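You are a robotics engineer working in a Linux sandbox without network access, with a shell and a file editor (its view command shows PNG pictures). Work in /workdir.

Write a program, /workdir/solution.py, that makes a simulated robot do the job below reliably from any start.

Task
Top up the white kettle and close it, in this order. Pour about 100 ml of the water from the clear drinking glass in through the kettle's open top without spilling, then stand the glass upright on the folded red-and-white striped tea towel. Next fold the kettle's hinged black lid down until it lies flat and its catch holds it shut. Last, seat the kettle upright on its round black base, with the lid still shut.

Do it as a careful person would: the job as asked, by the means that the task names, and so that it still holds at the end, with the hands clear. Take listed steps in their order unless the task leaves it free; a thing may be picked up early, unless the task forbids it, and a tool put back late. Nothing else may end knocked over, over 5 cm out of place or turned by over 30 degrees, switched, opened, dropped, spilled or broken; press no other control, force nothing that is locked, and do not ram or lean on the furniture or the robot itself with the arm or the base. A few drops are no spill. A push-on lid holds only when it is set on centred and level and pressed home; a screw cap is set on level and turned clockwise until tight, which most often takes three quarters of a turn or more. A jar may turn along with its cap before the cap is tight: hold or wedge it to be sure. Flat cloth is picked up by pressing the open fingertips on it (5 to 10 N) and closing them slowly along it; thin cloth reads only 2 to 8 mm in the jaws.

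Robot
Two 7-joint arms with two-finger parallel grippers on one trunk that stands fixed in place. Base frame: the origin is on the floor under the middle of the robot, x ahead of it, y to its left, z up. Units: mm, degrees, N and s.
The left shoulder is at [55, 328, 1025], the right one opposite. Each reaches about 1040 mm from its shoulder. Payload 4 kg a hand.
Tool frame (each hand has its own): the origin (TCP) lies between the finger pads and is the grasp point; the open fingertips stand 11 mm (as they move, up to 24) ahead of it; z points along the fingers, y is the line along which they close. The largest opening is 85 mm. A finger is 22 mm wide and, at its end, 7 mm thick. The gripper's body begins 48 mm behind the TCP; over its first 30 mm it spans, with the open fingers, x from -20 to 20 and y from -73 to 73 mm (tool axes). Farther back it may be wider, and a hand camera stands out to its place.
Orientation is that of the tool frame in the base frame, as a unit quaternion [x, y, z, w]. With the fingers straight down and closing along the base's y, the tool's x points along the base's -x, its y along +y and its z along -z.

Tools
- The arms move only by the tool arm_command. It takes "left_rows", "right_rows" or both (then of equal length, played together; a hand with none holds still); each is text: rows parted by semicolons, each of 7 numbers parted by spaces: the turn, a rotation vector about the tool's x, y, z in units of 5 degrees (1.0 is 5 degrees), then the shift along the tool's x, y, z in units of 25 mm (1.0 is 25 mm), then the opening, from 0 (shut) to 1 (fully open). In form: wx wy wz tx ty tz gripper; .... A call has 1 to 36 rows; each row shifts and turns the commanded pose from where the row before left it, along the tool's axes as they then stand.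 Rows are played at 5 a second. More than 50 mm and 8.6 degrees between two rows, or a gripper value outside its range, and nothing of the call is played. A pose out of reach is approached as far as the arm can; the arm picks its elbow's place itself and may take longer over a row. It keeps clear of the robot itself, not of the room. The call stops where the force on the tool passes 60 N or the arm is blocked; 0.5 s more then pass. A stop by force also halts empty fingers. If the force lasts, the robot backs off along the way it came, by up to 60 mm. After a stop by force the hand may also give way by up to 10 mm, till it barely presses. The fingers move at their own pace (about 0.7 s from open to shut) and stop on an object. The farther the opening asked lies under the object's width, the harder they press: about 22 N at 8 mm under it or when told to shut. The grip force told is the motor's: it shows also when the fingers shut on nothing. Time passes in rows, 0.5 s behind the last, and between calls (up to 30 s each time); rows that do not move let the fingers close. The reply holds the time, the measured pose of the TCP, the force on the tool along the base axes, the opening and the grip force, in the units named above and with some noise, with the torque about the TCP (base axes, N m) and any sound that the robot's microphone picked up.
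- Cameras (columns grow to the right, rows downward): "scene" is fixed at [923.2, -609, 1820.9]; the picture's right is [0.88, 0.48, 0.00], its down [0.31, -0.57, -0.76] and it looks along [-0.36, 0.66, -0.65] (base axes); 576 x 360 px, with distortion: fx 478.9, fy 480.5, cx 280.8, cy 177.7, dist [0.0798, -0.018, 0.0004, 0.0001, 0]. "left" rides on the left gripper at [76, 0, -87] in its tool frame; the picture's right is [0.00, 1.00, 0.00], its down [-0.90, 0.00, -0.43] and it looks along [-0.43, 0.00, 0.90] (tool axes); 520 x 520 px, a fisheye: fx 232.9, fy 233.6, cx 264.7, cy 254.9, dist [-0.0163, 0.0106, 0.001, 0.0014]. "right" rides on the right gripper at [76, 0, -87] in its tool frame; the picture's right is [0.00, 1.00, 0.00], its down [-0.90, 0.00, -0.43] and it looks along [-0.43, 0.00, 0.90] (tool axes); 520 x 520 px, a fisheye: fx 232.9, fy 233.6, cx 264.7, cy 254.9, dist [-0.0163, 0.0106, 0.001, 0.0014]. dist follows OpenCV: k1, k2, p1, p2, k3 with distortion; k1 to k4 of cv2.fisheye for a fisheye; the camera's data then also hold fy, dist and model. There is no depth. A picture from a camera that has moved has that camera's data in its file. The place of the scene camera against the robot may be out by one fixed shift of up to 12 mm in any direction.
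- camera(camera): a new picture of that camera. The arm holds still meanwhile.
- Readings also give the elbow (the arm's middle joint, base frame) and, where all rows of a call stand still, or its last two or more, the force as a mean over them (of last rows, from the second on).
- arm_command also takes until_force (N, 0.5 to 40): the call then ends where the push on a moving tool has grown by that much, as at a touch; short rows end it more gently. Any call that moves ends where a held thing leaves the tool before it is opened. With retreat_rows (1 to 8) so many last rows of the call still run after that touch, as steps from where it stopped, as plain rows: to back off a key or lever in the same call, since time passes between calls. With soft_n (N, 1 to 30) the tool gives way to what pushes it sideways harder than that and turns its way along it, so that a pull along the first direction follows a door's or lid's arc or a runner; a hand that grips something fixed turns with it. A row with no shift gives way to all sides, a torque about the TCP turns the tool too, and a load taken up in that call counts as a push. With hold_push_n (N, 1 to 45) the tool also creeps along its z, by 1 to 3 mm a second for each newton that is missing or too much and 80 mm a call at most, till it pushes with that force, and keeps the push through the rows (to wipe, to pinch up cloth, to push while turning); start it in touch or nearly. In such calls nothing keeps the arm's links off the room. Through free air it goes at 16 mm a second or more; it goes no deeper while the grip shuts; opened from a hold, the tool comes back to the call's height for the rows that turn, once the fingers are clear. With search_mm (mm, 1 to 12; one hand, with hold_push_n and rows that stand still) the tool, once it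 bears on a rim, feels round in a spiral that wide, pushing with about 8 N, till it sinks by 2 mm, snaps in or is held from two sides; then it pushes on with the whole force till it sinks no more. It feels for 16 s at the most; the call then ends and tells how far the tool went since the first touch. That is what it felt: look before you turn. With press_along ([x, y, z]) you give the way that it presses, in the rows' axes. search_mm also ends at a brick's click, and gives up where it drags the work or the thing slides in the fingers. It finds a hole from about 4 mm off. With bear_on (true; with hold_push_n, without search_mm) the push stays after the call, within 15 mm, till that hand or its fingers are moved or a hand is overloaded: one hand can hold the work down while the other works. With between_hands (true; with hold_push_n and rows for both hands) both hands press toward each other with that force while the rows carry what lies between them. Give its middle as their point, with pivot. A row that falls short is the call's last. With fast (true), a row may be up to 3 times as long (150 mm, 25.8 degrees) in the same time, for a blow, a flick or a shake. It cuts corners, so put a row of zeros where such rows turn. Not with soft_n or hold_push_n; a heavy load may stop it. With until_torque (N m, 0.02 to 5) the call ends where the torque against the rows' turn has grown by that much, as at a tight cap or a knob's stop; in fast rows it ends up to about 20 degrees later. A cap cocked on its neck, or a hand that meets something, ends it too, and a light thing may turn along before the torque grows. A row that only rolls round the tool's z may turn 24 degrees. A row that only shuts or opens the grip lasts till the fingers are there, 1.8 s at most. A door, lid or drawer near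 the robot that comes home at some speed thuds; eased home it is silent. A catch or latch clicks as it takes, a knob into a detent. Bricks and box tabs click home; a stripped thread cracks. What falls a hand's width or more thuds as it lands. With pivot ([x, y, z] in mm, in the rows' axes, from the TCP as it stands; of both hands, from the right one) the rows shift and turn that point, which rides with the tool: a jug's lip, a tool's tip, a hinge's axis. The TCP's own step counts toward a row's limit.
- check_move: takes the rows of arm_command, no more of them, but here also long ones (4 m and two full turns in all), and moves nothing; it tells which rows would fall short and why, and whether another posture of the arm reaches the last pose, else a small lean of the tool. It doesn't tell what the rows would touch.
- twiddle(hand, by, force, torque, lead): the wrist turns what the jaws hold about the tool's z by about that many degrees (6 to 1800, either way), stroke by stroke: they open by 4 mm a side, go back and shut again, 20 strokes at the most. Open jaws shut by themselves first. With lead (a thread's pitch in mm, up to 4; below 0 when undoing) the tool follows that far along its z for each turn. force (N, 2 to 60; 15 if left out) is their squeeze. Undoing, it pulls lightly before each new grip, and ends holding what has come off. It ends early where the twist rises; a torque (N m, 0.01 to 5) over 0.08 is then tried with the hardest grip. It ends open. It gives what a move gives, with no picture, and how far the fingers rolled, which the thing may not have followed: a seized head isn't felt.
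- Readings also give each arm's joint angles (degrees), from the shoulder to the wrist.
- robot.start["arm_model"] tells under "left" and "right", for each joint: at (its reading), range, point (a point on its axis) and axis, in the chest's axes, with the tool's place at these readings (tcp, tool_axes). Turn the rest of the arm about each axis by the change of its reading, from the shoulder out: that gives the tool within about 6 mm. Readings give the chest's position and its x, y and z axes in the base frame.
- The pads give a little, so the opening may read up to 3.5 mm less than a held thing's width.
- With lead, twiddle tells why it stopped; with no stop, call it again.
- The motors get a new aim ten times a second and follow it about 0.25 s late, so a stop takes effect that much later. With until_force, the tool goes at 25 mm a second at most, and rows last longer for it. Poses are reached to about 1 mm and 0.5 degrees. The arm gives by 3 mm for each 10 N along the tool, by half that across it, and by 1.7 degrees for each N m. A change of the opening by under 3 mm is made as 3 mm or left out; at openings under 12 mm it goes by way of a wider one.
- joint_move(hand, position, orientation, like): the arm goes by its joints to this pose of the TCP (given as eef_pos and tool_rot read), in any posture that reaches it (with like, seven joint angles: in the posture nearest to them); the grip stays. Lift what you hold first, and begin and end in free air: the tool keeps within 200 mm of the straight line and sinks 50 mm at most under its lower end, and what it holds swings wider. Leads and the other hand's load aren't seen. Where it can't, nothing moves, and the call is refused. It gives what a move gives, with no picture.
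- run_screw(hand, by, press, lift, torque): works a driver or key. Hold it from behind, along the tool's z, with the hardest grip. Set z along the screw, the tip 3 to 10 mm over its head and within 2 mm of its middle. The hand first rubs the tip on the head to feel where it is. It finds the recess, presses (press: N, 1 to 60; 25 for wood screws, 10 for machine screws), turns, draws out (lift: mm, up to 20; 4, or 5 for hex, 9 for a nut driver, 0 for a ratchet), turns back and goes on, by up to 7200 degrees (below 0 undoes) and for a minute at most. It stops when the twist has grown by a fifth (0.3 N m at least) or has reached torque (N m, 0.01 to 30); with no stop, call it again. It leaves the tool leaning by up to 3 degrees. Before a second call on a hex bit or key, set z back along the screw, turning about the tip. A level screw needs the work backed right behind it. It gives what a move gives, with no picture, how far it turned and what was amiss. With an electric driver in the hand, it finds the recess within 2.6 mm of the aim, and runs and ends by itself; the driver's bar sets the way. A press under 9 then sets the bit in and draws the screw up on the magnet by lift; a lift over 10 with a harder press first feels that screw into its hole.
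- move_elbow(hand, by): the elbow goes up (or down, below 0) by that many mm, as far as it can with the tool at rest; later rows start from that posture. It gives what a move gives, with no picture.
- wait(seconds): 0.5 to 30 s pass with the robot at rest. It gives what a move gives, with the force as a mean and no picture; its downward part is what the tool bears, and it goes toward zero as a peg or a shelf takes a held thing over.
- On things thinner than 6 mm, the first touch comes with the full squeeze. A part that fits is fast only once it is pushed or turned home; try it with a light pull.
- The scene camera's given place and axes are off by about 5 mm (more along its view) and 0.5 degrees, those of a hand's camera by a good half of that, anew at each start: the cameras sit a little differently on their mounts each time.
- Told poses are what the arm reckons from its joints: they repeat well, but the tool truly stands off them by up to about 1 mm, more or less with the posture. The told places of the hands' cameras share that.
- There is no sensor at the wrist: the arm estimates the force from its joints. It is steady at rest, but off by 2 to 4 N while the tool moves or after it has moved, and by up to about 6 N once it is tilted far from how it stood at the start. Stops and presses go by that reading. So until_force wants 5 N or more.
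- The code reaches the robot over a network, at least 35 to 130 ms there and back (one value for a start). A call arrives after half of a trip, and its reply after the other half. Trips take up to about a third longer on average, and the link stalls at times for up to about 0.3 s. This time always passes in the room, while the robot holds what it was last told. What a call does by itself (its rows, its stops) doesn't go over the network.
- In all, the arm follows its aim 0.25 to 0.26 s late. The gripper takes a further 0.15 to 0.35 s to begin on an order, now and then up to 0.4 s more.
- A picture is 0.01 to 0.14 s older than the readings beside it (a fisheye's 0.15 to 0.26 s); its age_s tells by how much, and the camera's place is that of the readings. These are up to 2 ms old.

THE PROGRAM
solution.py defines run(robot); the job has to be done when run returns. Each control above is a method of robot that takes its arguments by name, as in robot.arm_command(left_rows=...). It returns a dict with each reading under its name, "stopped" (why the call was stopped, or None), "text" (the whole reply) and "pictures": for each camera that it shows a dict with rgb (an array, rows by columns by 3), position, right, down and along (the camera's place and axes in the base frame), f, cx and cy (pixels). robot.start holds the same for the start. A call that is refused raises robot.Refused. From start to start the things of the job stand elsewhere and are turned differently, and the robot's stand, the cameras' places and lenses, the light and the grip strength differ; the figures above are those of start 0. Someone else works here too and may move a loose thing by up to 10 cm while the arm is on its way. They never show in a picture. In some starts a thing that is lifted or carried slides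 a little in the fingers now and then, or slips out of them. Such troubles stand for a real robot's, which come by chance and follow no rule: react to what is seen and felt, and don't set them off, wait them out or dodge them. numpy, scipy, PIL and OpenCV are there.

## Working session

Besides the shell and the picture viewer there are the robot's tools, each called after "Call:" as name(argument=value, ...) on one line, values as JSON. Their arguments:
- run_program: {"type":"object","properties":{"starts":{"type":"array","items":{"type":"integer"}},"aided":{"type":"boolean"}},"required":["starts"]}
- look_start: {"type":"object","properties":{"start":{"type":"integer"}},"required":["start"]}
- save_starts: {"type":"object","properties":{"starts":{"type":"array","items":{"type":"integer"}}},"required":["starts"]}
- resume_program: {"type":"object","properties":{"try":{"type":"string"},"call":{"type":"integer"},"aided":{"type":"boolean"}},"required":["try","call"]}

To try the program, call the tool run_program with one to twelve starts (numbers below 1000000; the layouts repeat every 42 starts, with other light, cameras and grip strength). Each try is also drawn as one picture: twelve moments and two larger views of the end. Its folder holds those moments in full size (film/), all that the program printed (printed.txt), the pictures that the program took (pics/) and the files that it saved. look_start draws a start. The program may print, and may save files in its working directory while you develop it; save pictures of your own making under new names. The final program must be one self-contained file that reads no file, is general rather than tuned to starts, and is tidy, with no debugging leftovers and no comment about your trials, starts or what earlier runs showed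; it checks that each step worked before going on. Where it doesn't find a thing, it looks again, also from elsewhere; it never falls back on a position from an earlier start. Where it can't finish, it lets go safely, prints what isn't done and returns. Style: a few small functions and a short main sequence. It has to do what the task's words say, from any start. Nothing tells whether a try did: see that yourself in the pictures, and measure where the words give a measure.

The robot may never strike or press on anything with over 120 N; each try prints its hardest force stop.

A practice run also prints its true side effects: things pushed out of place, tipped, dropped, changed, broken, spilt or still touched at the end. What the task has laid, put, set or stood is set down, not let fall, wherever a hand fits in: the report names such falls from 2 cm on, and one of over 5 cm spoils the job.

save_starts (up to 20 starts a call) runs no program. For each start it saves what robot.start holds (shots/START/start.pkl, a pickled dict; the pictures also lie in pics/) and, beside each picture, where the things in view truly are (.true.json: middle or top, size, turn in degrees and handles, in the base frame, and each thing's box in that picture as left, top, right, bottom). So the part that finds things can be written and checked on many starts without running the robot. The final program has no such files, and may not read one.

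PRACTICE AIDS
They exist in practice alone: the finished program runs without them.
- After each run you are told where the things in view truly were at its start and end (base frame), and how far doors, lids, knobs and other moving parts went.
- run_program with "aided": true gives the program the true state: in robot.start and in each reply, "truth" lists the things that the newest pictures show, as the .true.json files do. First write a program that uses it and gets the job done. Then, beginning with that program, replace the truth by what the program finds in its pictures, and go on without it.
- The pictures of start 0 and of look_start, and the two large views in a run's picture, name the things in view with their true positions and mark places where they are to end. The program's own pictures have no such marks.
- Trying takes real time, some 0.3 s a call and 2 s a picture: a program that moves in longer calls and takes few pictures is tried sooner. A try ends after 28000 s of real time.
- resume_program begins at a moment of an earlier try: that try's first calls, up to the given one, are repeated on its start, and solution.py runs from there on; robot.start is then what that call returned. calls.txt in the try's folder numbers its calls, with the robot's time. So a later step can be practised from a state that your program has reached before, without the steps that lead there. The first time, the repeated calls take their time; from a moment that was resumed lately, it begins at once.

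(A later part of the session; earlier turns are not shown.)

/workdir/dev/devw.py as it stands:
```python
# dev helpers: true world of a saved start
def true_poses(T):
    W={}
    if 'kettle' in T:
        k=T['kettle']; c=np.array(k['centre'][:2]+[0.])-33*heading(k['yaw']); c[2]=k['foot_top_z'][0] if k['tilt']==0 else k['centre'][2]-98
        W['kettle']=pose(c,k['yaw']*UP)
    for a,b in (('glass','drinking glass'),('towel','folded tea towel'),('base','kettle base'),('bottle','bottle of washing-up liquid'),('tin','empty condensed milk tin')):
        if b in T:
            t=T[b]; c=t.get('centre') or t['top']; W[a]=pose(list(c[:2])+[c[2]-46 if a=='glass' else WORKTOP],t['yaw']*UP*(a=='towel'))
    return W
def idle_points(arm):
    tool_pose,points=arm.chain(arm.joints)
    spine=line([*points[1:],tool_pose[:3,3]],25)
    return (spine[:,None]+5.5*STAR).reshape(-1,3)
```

```bash
cd /workdir; ls; ls dev; wc -l dev/p*.py dev/aid.py dev/devw.py; cat dev/mka.sh
```

```text
__pycache__
dev
pics
runs
shots
solution.py
start0
aid.py
base.py
devw.py
e1.py
e10.py
e2.py
e3.py
e4.py
e5.py
e6.py
e7.py
e8.py
e9.py
g1.py
kin.py
m0.png
m1.png
m2.png
m3.png
m4.png
mka.sh
mont.py
o1.txt
o2.txt
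p1.py
p2a.py
p2b.py
p3.py
p4.py
r1.png
r1.py
r2.py
r3.py
s1.py
show.py
sl.py
t1.py
t10.py
t11.py
t12.py
t13.py
t2.py
t3.py
t4.py
t5.py
t6.py
t7.py
t8.py
t9.py
tab.py
tr.py
util.py
v.png
v2.png
z1.py
z2.py
z3.py
  236 dev/p1.py
   55 dev/p2a.py
   58 dev/p2b.py
  306 dev/p3.py
  200 dev/p4.py
   45 dev/aid.py
   14 dev/devw.py
  914 total
cd /workdir/dev; cat p1.py p2a.py p2b.py p3.py p4.py devw.py aid.py "$@" > ../solution.py; python -m py_compile ../solution.py
```

```bash
cd /workdir; cat dev/p1.py
```

```text
"""Top up the kettle from the glass, stand the glass on the towel, shut the lid, seat the kettle.

Units are mm and degrees. A pose is a 4 x 4 matrix in the base frame. A thing's own frame has its
origin under the middle of its foot and z up; the kettle's x points to its handle.
"""
import copy
import itertools

import cv2
import numpy as np
from scipy.ndimage import binary_erosion, maximum_filter1d
from scipy.optimize import least_squares
from scipy.sparse.csgraph import dijkstra
from scipy.spatial import cKDTree
from scipy.spatial.transform import Rotation

UP = np.array([0.0, 0.0, 1.0])
WORKTOP = 910.0
OPEN = 85.0
UPPER_ARM, FOREARM, HAND = 420.0, 314.0, 310.0


class Unfinished(Exception):
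    """A step could not be done."""


# ---------------------------------------------------------------- geometry

def heading(yaw):
    return np.array([np.cos(np.radians(yaw)), np.sin(np.radians(yaw)), 0.0])


def bearing(vector):
    return np.degrees(np.arctan2(vector[1], vector[0]))


def unit(vectors):
    return vectors / np.linalg.norm(vectors, axis=-1, keepdims=True)


def pose(point=(0, 0, 0), turn=(0, 0, 0)):
    """The pose at a point, turned by a rotation vector."""
    result = np.eye(4)
    result[:3, :3], result[:3, 3] = cv2.Rodrigues(np.radians(np.array(turn, float)))[0], point
    return result


def turn_of(transform):
    return np.degrees(Rotation.from_matrix(transform[:3, :3]).as_rotvec())


def tool(point, yaw, pitch, roll=0):
    """A tool pose that points along yaw, pitched down, with the camera on top before the roll."""
    return pose(point, yaw * UP) @ pose(turn=(0, 90 + pitch, 0)) @ pose(turn=(180 + roll) * UP)


def turned(transform, turn, about):
    return pose(about, turn) @ pose(-about) @ transform


def placed(transform, points):
    """Points of a frame in the outer frame; a stack of poses gives a stack of point sets."""
    return points @ transform[..., :3, :3].swapaxes(-1, -2) + transform[..., None, :3, 3]


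def blend(poses, mm, degrees, least=1):
    """The straight way through the poses, in steps no longer than given."""
    steps = [poses[0]]
    for a, b in zip(poses, poses[1:]):
        shift, turn = b[:3, 3] - a[:3, 3], turn_of(b @ np.linalg.inv(a))
        count = int(np.ceil(max(np.linalg.norm(shift) / mm, np.linalg.norm(turn) / degrees, least, 1)))
        for part in np.arange(1, count + 1) / count:
            steps.append(pose(part * shift) @ turned(a, part * turn, a[:3, 3]))
    return np.array(steps)


def apart(a, b):
    """The distance and the angle between two poses."""
    return np.linalg.norm(b[:3, 3] - a[:3, 3]), np.linalg.norm(turn_of(b @ np.linalg.inv(a)))


def wrist_of(poses):
    return poses[..., :3, 3] - HAND * poses[..., :3, 2]


def line(corners, step=10):
    corners = np.array(corners, float)
    return np.vstack([np.linspace(a, b, 1 + int(np.linalg.norm(b - a) / step), endpoint=False)
                      for a, b in zip(corners, corners[1:])] + [corners[-1]])


def ring(radius, height, count):
    angles = np.linspace(0, 2 * np.pi, count, endpoint=False)
    return np.column_stack([radius * np.cos(angles), radius * np.sin(angles), np.full(count, height)])


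def lathe(*profile, step=10):
    """Points on a round surface with the given (radius, height) profile."""
    return np.vstack([ring(r, z, 1 + int(2 * np.pi * r / step)) for r, z in line(profile, step)])


def grid(*axes):
    return np.stack(np.meshgrid(*axes, indexing="ij"), -1).astype(float)


# ---------------------------------------------------------------- the arm

class Arm:
    def __init__(self, robot, hand):
        self.robot, self.hand, self.reply = robot, hand, robot.start
        self.model = robot.start["arm_model"][hand]
        self.chest = np.array(robot.start["chest position"])
        self.shoulder = self.chain(self.joints)[1][1]
        self.opening = OPEN
        self.camera_error = np.zeros(6)
        self.heard_click = False
        self.load = None

    def read(self, name):
        return np.array(self.reply[f"{self.hand}_{name}"])

    @property
    def joints(self):
        return self.read("joint angles")

    @property
    def width(self):
        return self.read("gripper_width")

    @property
    def pose(self):
        return pose(self.read("eef_pos"), np.degrees(Rotation.from_quat(self.read("tool_rot")).as_rotvec()))

    def chain(self, joints):
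        """The tool's pose and a point of each joint at the given joint angles."""
        motion, points = pose(self.chest), []
        for angle, at, point, axis in zip(joints, *(self.model[key] for key in ("at", "point", "axis"))):
            points.append((motion @ [*point, 1])[:3])
            motion = motion @ turned(np.eye(4), (angle - at) * unit(np.array(axis)), np.array(point))
        rest = pose(self.model["tcp"])
        rest[:3, :3] = np.transpose(self.model["tool_axes"])
        return motion @ rest, np.array(points)

    def elbow_for(self, wrists, lean):
        """Where the elbow stands when it leans that far to the right of straight up."""
        span = np.linalg.norm(wrists - self.shoulder, axis=-1, keepdims=True)
        out = (wrists - self.shoulder) / span
        right = unit(np.cross(out, UP))
        along = np.minimum((UPPER_ARM ** 2 - FOREARM ** 2 + span ** 2) / (2 * span), UPPER_ARM)
        side = np.cos(np.radians(lean)) * np.cross(right, out) + np.sin(np.radians(lean)) * right
        return self.shoulder + along * out + np.sqrt(UPPER_ARM ** 2 - along ** 2) * side

    @property
    def lean(self):
        leans = np.arange(-120, 121)
        return leans[np.linalg.norm(self.elbow_for(wrist_of(self.pose), leans[:, None]) - self.read("elbow"), axis=1).argmin()]

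    def posture(self, goal, lean, near):
        """Joint angles near the given ones for a tool pose and a lean of the elbow."""
        elbow = self.elbow_for(wrist_of(goal), lean)

        def misfit(joints):
            reached, points = self.chain(joints)
            error = np.linalg.inv(goal) @ reached
            return np.r_[error[:3, 3], 5 * turn_of(error), 0.1 * (points[3] - elbow), 0.03 * (joints - near)]

        return least_squares(misfit, near, x_scale=30, ftol=1e-4).x

    def postures(self, states):
        """Postures that lead in small steps through (pose, lean) states, or None if a joint would pass its range."""
        postures, (low, high) = [self.joints], np.transpose(self.model["range"])
        for (start, first), (end, last) in zip([(self.pose, self.lean), *states], states):
            steps = blend([start, end], 90, 13, abs(last - first) / 20)
            for step, lean in zip(steps[1:], np.linspace(first, last, len(steps))[1:]):
                postures.append(self.posture(step, lean, postures[-1]))
        return postures[1:] if np.all((low + 1 < postures[1:]) & (postures[1:] < high - 1)) else None

    def take(self, postures):
        """Go by the joints: unlike rows, that leaves the elbow no freedom to wander."""
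        for joints in postures:
            step = self.chain(joints)[0]
            self.reply = self.robot.joint_move(
                hand=self.hand, position=step[:3, 3].tolist(), like=joints.tolist(),
                orientation=Rotation.from_matrix(step[:3, :3]).as_quat().tolist())
            self.check(self.reply["stopped"])

    def unwind(self, goal):
        """Go to a pose in free air with the elbow up and the rolling joints near their middle."""
        end = self.posture(goal, 0, np.array([0, 40, 0, 90, 0, 0, 0.0]))
        self.take(np.linspace(self.joints, end, 2 + int(np.abs(end - self.joints).max() / 45))[1:])

    def rows(self, steps):
        moves = np.linalg.inv(steps[:-1]) @ steps[1:]
        rows = [np.r_[turn_of(move) / 5, move[:3, 3] / 25, self.opening / OPEN] for move in moves]
        return {f"{self.hand}_rows": ";".join(" ".join(f"{value:.4f}" for value in row) for row in rows)}

    def follow(self, poses, mm=40, degrees=7, **options):
        """Move through the poses. Gives the reason if the arm stopped early."""
        steps = blend([self.pose, *poses], mm, degrees)[1:]
        for first in range(0, len(steps), 35):
            part = np.array([self.pose, *steps[first:first + 35]])
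            self.reply = self.robot.arm_command(**self.rows(part), **options)
            self.heard_click |= "click" in self.reply["text"]
            if self.reply["stopped"] or "out of reach" in self.reply["text"]:
                return self.reply["stopped"] or "out of reach"
        return None

    def holds(self):
        """Whether the glass keeps the fingers apart, or the kettle's weight hangs on them."""
        if self.load[0] == "glass":
            return self.width > 62
        return self.read("ft_force")[2] < -7

    def check(self, stop):
        """Any stop is a failure, unless it was only for a load that shifted in the fingers."""
        if stop and not ("left the tool" in stop and (not self.load or self.holds())):
            raise Unfinished(f"the arm stopped: {stop}")

    def go(self, poses, mm=40, degrees=7):
        for goal in poses:
            for _ in range(4):
                stop = self.follow([goal], mm, degrees)
                self.check(stop)
                if not stop:
                    break

    def grip(self, opening):
        """Set the opening and give the width that the fingers reached."""
        self.opening = opening
        self.follow([self.pose])
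        return self.width

    def look(self):
        self.reply = self.robot.wait(seconds=0.7)
        return Picture(self.robot.camera(camera=self.hand)["pictures"][self.hand], self.camera_error)
```

```bash
cd /workdir; cat dev/p2a.py dev/p2b.py
```

```text
# ---------------------------------------------------------------- pictures

class Picture:
    def __init__(self, data, error=np.zeros(6)):
        self.data = data
        self.told = pose(data["position"])
        self.told[:3, :3] = np.column_stack([data["right"], data["down"], data["along"]])
        self.camera = self.told @ pose(error[:3], error[3:])
        self.rgb = data["rgb"].astype(np.float32)
        self.light = np.log(cv2.GaussianBlur(self.rgb.mean(2), (0, 0), 0.7) + 25)

    def project(self, points):
        x, y, z = np.moveaxis((points - self.camera[:3, 3]) @ self.camera[:3, :3], -1, 0)
        k, off_axis = self.data["dist"], np.hypot(x, y) + 1e-9
        if self.data["model"] == "fisheye":
            angle = np.arctan2(off_axis, z)
            radius = angle * np.polyval([*k[::-1], 1], angle ** 2)
        else:
            slope = np.minimum(off_axis / np.maximum(z, 1e-6), 1.5)
            radius = slope * np.polyval([k[4], k[1], k[0], 1], slope ** 2)
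        return np.stack([self.data["cx"] + self.data["f"] * radius * x / off_axis,
                         self.data["cy"] + self.data["fy"] * radius * y / off_axis], -1)

    def sample(self, image, points):
        """The image's values where rows of points appear; zero outside it."""
        return cv2.remap(image, self.project(points).astype(np.float32), None, cv2.INTER_LINEAR)

    def speckle(self):
        """How strongly each place is speckled like the granite, which reads about 1."""
        xx, yy, xy = (cv2.Sobel(self.light, -1, *order) for order in ((2, 0), (0, 2), (1, 1)))
        spots = cv2.medianBlur(np.clip(400 * np.sqrt(np.abs(xx * yy - xy * xy)), 0, 255).astype(np.uint8), 11)
        return spots.astype(np.float32) / np.percentile(spots, 96)


def largest_patch(mask, least):
    mask = cv2.morphologyEx(mask.astype(np.uint8), cv2.MORPH_OPEN, np.ones((least, least), np.uint8))
    _, labels, stats, _ = cv2.connectedComponentsWithStats(mask)
    if len(stats) < 2:
        raise Unfinished("the worktop is not in view")
    return labels == 1 + np.argmax(stats[1:, cv2.CC_STAT_AREA])


def worktop_middle(picture):
    plane = grid(np.arange(0, 1300, 5), np.arange(-1200, 1200, 5), [WORKTOP])[:, :, 0]
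    return plane[largest_patch(picture.sample(picture.speckle(), plane) > 0.45, 11)].mean(0)


def overview(arm, middle):
    """Three tool poses high over the worktop that look at it from different sides."""
    yaw, distance = bearing(middle - arm.shoulder), np.hypot(*(middle - arm.shoulder)[:2])
    point = middle - 150 * heading(yaw) + 400 * UP
    pitch = np.interp(distance, [550, 770], [68, 45])
    return [tool(point + 80 * side * heading(yaw + 90), yaw + 10 * side, pitch, -40 * side) for side in (0, -1, 1)]


def grain(picture, plane):
    """The fine pattern that the picture shows on the worktop's plane, with unit contrast."""
    flat = picture.sample(picture.light, plane)
    fine = cv2.GaussianBlur(flat, (0, 0), 1) - cv2.GaussianBlur(flat, (0, 0), 3)
    return np.clip(fine / np.sqrt(cv2.GaussianBlur(fine ** 2, (0, 0), 3) + 1e-4), -2, 2)


def matches(first, second, plane):
    """Places on the plane where the two pictures show the same patch of granite."""
    a, b = grain(first, plane), grain(second, plane)
    pairs = []
    for row, column in itertools.product(range(20, len(a) - 20, 14), repeat=2):
        fit = cv2.matchTemplate(b[row - 20:row + 21, column - 20:column + 21],
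                                a[row - 10:row + 11, column - 10:column + 11], cv2.TM_CCOEFF_NORMED)
        fine = cv2.resize(fit, None, fx=9, fy=9, interpolation=cv2.INTER_CUBIC)
        if fit.max() > 0.7 and np.mean(fit > 0.5 * fit.max()) < 0.05:
            shift = (np.array(np.unravel_index(fine.argmax(), fine.shape)) - 94) / 9
            pairs.append([plane[row, column], plane[row, column] + (plane[1, 1] - plane[0, 0]) * [*shift, 0]])
    return np.reshape(pairs, (-1, 2, 3))


def camera_error(pictures, plane):
    """How the hand camera sits off its told place: the error with which its views of the granite agree."""
    found = [(views, matches(*views, plane)) for views in itertools.combinations(pictures, 2)]

    def on_worktop(picture, points, error):
        camera = picture.told @ pose(error[:3], error[3:])
        rays = placed(camera @ np.linalg.inv(picture.told), points) - camera[:3, 3]
        return (camera[:3, 3] + rays * (WORKTOP - camera[2, 3]) / rays[:, 2:])[:, :2]

    def misfit(error):
        gaps = [on_worktop(a, pairs[:, 0], error) - on_worktop(b, pairs[:, 1], error) for (a, b), pairs in found]
        return np.r_[np.vstack(gaps).ravel(), error / [3, 3, 3, 0.3, 0.3, 0.3]]

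    result=least_squares(misfit, np.zeros(6), loss="cauchy", f_scale=0.7)
    return result.x


def bare_worktop(pictures, plane):
    """Where on the plane two pictures agree on the granite's pattern."""
    grains = [grain(picture, plane) * (picture.sample(picture.speckle(), plane) > 0.3) for picture in pictures]
    agreement = np.max([cv2.blur(a * b, (15, 15)) for a, b in itertools.combinations(grains, 2)], 0)
    return cv2.morphologyEx((agreement > 0.4).astype(np.uint8), cv2.MORPH_OPEN, np.ones((15, 15), np.uint8)) > 0


def find_walls(plane, bare, shoulder):
    """The worktop's long straight outer edges that do not face the robot, as normals and distances."""
    normals = ring(1, 0, 720)
    outline = plane[bare & ~binary_erosion(bare, border_value=1)] @ normals.T
    edges = np.percentile(plane[bare][::9] @ normals.T, 98, axis=0) + np.arange(0, 60, 2)[:, None]
    votes = np.array([np.exp(-((outline - edge) / 6) ** 2).sum(0) for edge in edges])
    length, distance = votes.max(0), edges[votes.argmax(0), np.arange(len(normals))]
    length[normals @ shoulder > distance] = 0
    rivals = maximum_filter1d(np.maximum(length, np.roll(length, 360)), 240, mode="wrap")
    is_wall = (length == rivals) & (length > 40)
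    return normals[is_wall], distance[is_wall]
```

```bash
cd /workdir; cat dev/p3.py
```

```text
# ---------------------------------------------------------------- the things

GLASS_TOP, GLASS_RADIUS = 92.0, 39.0
KETTLE_TOP, MOUTH_RADIUS = 196.0, 61.0
HINGE, LID_OPEN = np.array([63.0, 0.0, 199.0]), 82.0
HANDLE = line([(66, 0, 178), (108, 0, 178), (126, 0, 158), (126, 0, 55), (108, 0, 35), (78, 0, 35)])
TOWEL_TOP, BASE_FLOOR, BASE_TOP, BASE_RADIUS = 17.0, 17.0, 23.0, 89.5
STAR = 11 * np.vstack([np.eye(3), -np.eye(3)])


def lid_frame(angle):
    """The lid's frame in the kettle's; it lies along -x from the hinge."""
    return pose(HINGE, (0, angle, 0))


def lid_shape(angle):
    lid = lathe((61, 0), (20, 12), (12, 28)) - [61, 0, 0]
    return placed(lid_frame(angle), lid[lid[:, 0] > -110])


SWITCH = line([(78, 0, 20), (115, 0, 20)]) @ pose(turn=59 * UP)[:3, :3]
SHAPES = {"kettle": np.vstack([lathe((78, 0), (78, 20), (MOUTH_RADIUS, KETTLE_TOP)),
                               line([(-64, 0, 165), (-81, 0, KETTLE_TOP)]),
                               (np.vstack([HANDLE, SWITCH])[:, None] + STAR).reshape(-1, 3)]),
          "glass": lathe((34, 0), (GLASS_RADIUS + 1, GLASS_TOP)),
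          "towel": grid(np.arange(-80, 81, 16), np.arange(-80, 81, 16), [TOWEL_TOP]).reshape(-1, 3),
          "base": lathe((BASE_RADIUS, 0), (BASE_RADIUS, BASE_TOP)),
          "bottle": lathe((31, 0), (31, 130), (18, 165), (18, 188)),
          "tin": lathe((37, 0), (37, 82))}


class World(dict):
    """The pose of each thing by its name, with the walls, the idle arm and the lid's angle."""

    def __init__(self, walls, idle_arm):
        self.walls, self.idle_arm, self.lid_angle = walls, idle_arm, LID_OPEN

    def shape(self, name):
        return np.vstack([SHAPES[name], lid_shape(self.lid_angle)]) if name == "kettle" else SHAPES[name]

    def but(self, **poses):
        """A copy in which the named things stand elsewhere."""
        other = copy.copy(self)
        other.update(poses)
        return other


# ---------------------------------------------------------------- planning

ENOUGH, LEAST = 25.0, 5.0
SHOULDER_TORQUE = 34.5
LEANS = np.array([0, 20, -20, 40, -40, 60, -60, 80, -80])


def hand_spheres(opening):
    half = opening / 2
    paired = np.array([(0, half + 4, 8, 10), (0, half + 5, -12, 11), (0, half + 10, -35, 15),
                       (0, 30 + 0.55 * half, -62, 21), (0, 14, -105, 36), (50, 22, -162, 28)])
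    single = [(0, 0, -70, 22), (76, 0, -97, 26), (0, 0, -140, 40), (0, 0, -180, 40), (0, 0, -220, 40),
              (0, 0, -260, 42), (0, 0, -HAND, 55)]
    return np.vstack([paired, paired * [1, -1, 1, 1], single])


class Room:
    """Tells by how many mm a way keeps clear of the things, the walls and the ends of the arm's reach and strength."""

    def __init__(self, arm, world, without=(), held=None, opening=OPEN):
        self.arm, self.walls, self.spheres = arm, world.walls, hand_spheres(opening)
        name, grip = held or (None, None)
        self.kettle_in_hand = grip[:3, 3] if name == "kettle" else None
        if held and name not in without:
            load = placed(grip, world.shape(name)[::5 if name == "glass" else 13])
            self.spheres = np.vstack([self.spheres, np.c_[load, np.zeros(len(load))]])
        self.things = cKDTree(np.vstack([world.idle_arm] + [
            placed(world[other], world.shape(other)) for other in world if other not in (name, *without)]))

    def clearance(self, points):
        walls = np.min(self.walls[1] - points @ self.walls[0].T, -1, initial=np.inf)
        return np.min([self.things.query(points, distance_upper_bound=110)[0], walls], 0)

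    def strength(self, poses, elbows):
        """The torque that the second joint has to spare with the kettle in hand, at 10 mm for each N m."""
        if self.kettle_in_hand is None:
            return np.inf
        arms = [point[..., :2] - self.arm.shoulder[:2] for point in (
            elbows, wrist_of(poses)[:, None], poses[:, None, :3, 3], placed(poses, self.kettle_in_hand[None]))]
        moment = sum(weight * arm for weight, arm in zip((19.5, 19.4, 10.4, 15.0), arms)) / 1000
        return LEAST + 10 * (SHOULDER_TORQUE - np.sum(moment * unit(arms[0]), -1))

    def margins(self, poses, leans, drift=0):
        """The margin at each pose for each lean. With drift, the elbow may follow the wrist sideways."""
        wrists = wrist_of(poses)[:, None]
        span = np.linalg.norm(wrists - self.arm.shoulder, axis=-1)
        reach = np.minimum(UPPER_ARM + FOREARM - span, span - 250) + 0 * leans
        if reach.min() < -10:
            return reach
        elbows = self.arm.elbow_for(wrists, leans[..., None])
        bend = np.degrees(np.arccos(np.sum(unit(wrists - elbows) * poses[:, None, :3, 2], -1).clip(-1, 1)))
        limb = np.concatenate([np.linspace(wrists, elbows, 5)[1:], [elbows + drift * (wrists - wrists[0])]])
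        limb = np.minimum(self.clearance(limb), limb[..., 2] - WORKTOP) - np.reshape([45, 45, 50, 65, 65], (-1, 1, 1))
        centres = placed(poses, self.spheres[:, :3])
        hand = np.minimum(self.clearance(centres), centres[..., 2] - WORKTOP + 15) - self.spheres[:, 3]
        return np.min(np.broadcast_arrays(reach, 2 * (115 - bend), limb.min(0), hand.min(1, keepdims=True),
                                          self.strength(poses, elbows)), 0)

    def score(self, plan):
        """The plan's margin, as far as it matters, and the lean of the elbow that gives it."""
        margins = self.margins(blend(plan, 25, 12), LEANS, drift=1).min(0)
        best = np.argmax(np.minimum(margins, 1.5 * ENOUGH) - np.abs(LEANS) / 20)
        return min(margins[best], ENOUGH), LEANS[best]

    def best_score(self, plans):
        return max((self.score(plan)[0] for plan in plans.values()), default=-np.inf)

    def detours(self, start, goal):
        """States above and around the ends and the middle of a way."""
        middle = blend([start[0], goal[0]], np.inf, np.inf, 2)[1]
        for place, lean, up in itertools.product((start[0], middle, goal[0]), {start[1], goal[1]}, (0, 80, 170, 270)):
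            ahead, out = (heading(bearing(way)) for way in (place[:3, 2], place[:3, 3] - self.arm.shoulder))
            for shift in (0 * out, -110 * ahead, -200 * out, 130 * out):
                yield pose(shift + up * UP) @ place, lean

    def route(self, start, goal):
        """The way between two (pose, lean) states that is best by length and clearance, or None."""
        def margins(a, b):
            steps = blend([a[0], b[0]], 25, 10, abs(b[1] - a[1]) / 15)
            return self.margins(steps, np.linspace(a[1], b[1], len(steps))[:, None])

        least = min(LEAST, margins(start, start).min() - 3, margins(goal, goal).min() - 3)
        states = [start, goal] + [via for via in self.detours(start, goal) if margins(via, via).min() > LEAST]
        places = np.array([np.r_[place[:3, 3], wrist_of(place), 3 * lean] for place, lean in states])
        costs, checked = 60 + np.linalg.norm(places[:, None] - places, axis=2), set()
        for _ in range(400):
            totals, onward = dijkstra(costs, indices=1, return_predecessors=True)
            if np.isinf(totals[0]):
                break
            way = [0]
            while way[-1] != 1:
                way.append(onward[way[-1]])
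            legs = set(zip(way, way[1:])) - checked
            if not legs:
                return [states[index] for index in way[1:]]
            for a, b in legs:
                along = margins(states[a], states[b])
                tight = np.mean(np.maximum(2 * ENOUGH - along, 0) ** 2) / 400
                costs[a, b] = costs[b, a] = costs[a, b] * (1 + tight) if along.min() > least else np.inf
                checked |= {(a, b), (b, a)}
        return None


def ranked(room, plans, start):
    """The keys and leans of the plans that are clear; the clearest and the nearest to the start come first."""
    choices = []
    for key, plan in plans.items():
        (score, lean), (mm, degrees) = room.score(plan), apart(start, plan[0])
        if score > LEAST:
            choices.append((score * (1 - (mm / 150 + degrees / 30 + abs(lean) / 40) / 40), key, lean))
    return [(key, lean) for _, key, lean in sorted(choices, key=lambda choice: -choice[0])]


YAWS = range(-180, 180, 10)
PINCH_OPENING = 38.0
GLASS_GRIPS = {15: (48, 6), 30: (25, 5), 45: (22, 3), 60: (24, 0)}


def glass_grip(pitch):
    """The glass's pose in the tool; a steeper hand takes it nearer to its rim."""
    under_rim, short = GLASS_GRIPS[pitch]
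    return np.linalg.inv(tool((-short, 0, GLASS_TOP - under_rim), 0, pitch))


def kettle_grip(side):
    """The kettle's pose in the tool: one finger hooks under the handle's bend, the other backs its bar."""
    return np.linalg.inv(tool((125.5, 5 * side, 128), 90 * side, 10, 50 * side))


def view_plans(target):
    point = target[:3, 3]
    return {(yaw, pitch): [tool(point + rise * UP - back * heading(yaw), yaw, pitch)]
            for yaw in YAWS for pitch, back, rise in ((35, 150, 130), (60, 60, 170))}


def take_plans(world, grip):
    plans = {}
    for yaw in YAWS:
        grasp = pose(world["glass"][:3, 3], yaw * UP) @ np.linalg.inv(grip)
        plans[yaw] = [pose(-80 * heading(yaw) + 10 * UP) @ grasp, grasp, pose(50 * UP) @ grasp]
    return plans


def pouring(world, grip, yaw, side, tilt):
    """The tool's pose with the glass tilted sideways and its lip just short of the mouth's middle."""
    toward = heading(yaw + 90 * side)
    height = KETTLE_TOP + np.interp(tilt, [0, 35, 60], [125, 98, 72])
    lip = world["kettle"][:3, 3] - 14 * toward + height * UP
    upright = pose(lip - GLASS_RADIUS * toward - GLASS_TOP * UP, yaw * UP)
    return turned(upright, tilt * np.cross(UP, toward), lip) @ np.linalg.inv(grip)


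def pour_plans(world, grip, last_tilt=75):
    plans = {}
    for yaw, side in itertools.product(YAWS, (1, -1)):
        tilts = [pouring(world, grip, yaw, side, tilt) for tilt in np.linspace(0, last_tilt, 4)]
        plans[yaw, side] = [pose(-110 * heading(yaw) + 10 * UP) @ tilts[0], *tilts]
    return plans


def stand_plans(world, grip):
    plans = {}
    for yaw in YAWS:
        down = pose(world["towel"][:3, 3] + TOWEL_TOP * UP, yaw * UP) @ np.linalg.inv(grip)
        back = -heading(yaw)
        plans[yaw] = [pose(80 * back + 90 * UP) @ down, pose(20 * UP) @ down, down, pose(75 * back + 20 * UP) @ down]
    return plans


def pinch_plans(world, goal):
    """Pinch the kettle's handle or rim, where the hand clears the lid, and slide the kettle to the goal."""
    kettle, hand, lid = world["kettle"], hand_spheres(PINCH_OPENING), cKDTree(lid_shape(world.lid_angle))
    pinches = [tool((120, 0, 165), 180, pitch) for pitch in (20, 40)]
    pinches += [tool((105, 0, 176), yaw, pitch) for yaw, pitch in ((180, 70), (0, 70), (0, 50))]
    for spot, side, pitch in itertools.product((-135, -115, -95, -75, 75, 95, 115, 135), (90, -90), (45, 60, 80)):
        pinches.append(tool(54 * heading(spot) + 5 * heading(spot + side) + (KETTLE_TOP - 12) * UP, spot + side, pitch))
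    plans = {}
    for key, pinch in enumerate(pinches):
        way = blend([pose(60 * UP) @ pinch, pinch], 10, 90)
        if np.min(lid.query(placed(way, hand[:, :3]))[0] - hand[:, 3]) > 8:
            plans[key] = [kettle @ way[0], *blend([kettle, goal], 25, 10) @ pinch, goal @ way[0]]
    return plans


def lid_plans(world):
    """From the side, the shut fingertips follow the back of the lid down, beside its knob."""
    plans = {}
    for side, swerve, pitch in itertools.product((1, -1), (-20, 0, 20), (25, 35, 50)):
        def pushing(angle, gap):
            tip = lid_frame(angle) @ [-86, -28 * side, gap, 1]
            return world["kettle"] @ tool(tip[:3], 90 * side + swerve, pitch) @ pose(-18 * UP)

        ready = pushing(LID_OPEN, 42)
        arc = [pushing(angle, 18) for angle in np.linspace(LID_OPEN, 12, 7)]
        plans[side, swerve, pitch] = [ready @ pose(-90 * UP), ready, *arc, pushing(0, 18)]
    return plans


def hook_plan(world, side):
    hooked = world["kettle"] @ np.linalg.inv(kettle_grip(side))
    low = pose(-14 * UP) @ hooked
    return [low @ pose(-65 * UP), low, hooked, pose(95 * UP) @ hooked]


def seat_plans(world, grip):
    seats = {yaw: pose(world["base"][:3, 3] + BASE_FLOOR * UP, yaw * UP) @ np.linalg.inv(grip) for yaw in YAWS}
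    return {yaw: [pose(85 * UP) @ seated, seated] for yaw, seated in seats.items()}


def seat_score(arm, world, side):
    grip = kettle_grip(side)
    return Room(arm, world, ("base",), ("kettle", grip)).best_score(seat_plans(world, grip))


def hook_score(arm, world, side):
    return Room(arm, world, ("kettle",), ("kettle", kettle_grip(side))).score(hook_plan(world, side))[0]


def lid_score(arm, world):
    return Room(arm, world, ("kettle",), opening=0).best_score(lid_plans(world)) if world.lid_angle else ENOUGH


def pour_score(arm, world, pitch):
    grip = glass_grip(pitch)
    return Room(arm, world, (), ("glass", grip), 76).best_score(pour_plans(world, grip))


def glass_score(arm, world, pitch):
    """How well the glass can be taken and stood with the hand at that pitch; a level hand is preferred."""
    room, grip = Room(arm, world, ("glass", "towel")), glass_grip(pitch)
    return min(room.best_score(take_plans(world, grip)), room.best_score(stand_plans(world, grip))) - pitch / 3


def strokes(start, goal):
    return blend([start, goal], 75, 50)


def can_slide(arm, world, goal):
    """Whether the kettle keeps clear of the other things on its way, and can be pinched for each stroke."""
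    room, stages = Room(arm, world, ("kettle",), opening=PINCH_OPENING), strokes(world["kettle"], goal)
    clear = room.clearance(placed(blend(stages, 15, 8), SHAPES["kettle"])).min(1)
    return clear.min() > min(clear[0] - 2, 10) and all(
        room.best_score(pinch_plans(world.but(kettle=start), end)) > 2 * LEAST for start, end in zip(stages, stages[1:]))


def best_place(arm, world, score):
    """Where the kettle scores best: as it stands, or else turned and drawn toward the arm by as little as will do."""
    kettle = world["kettle"]
    best, place, inward = score(world), kettle, (arm.shoulder - kettle[:3, 3]) * [1, 1, 0]
    pulls = [pull for pull in (0, 60, 120, 180) if not pull or np.linalg.norm(inward) - pull > 600]
    for cost, turn, pull in sorted((5 + abs(turn) / 40 + pull / 50, turn, pull)
                                   for turn in range(-165, 166, 15) for pull in pulls):
        if ENOUGH - cost > best:
            goal = pose(pull * unit(inward)) @ kettle @ pose(turn=turn * UP)
            value = score(world.but(kettle=goal)) - cost
            if value > best and can_slide(arm, world, goal):
                best, place = value, goal
    return place
```

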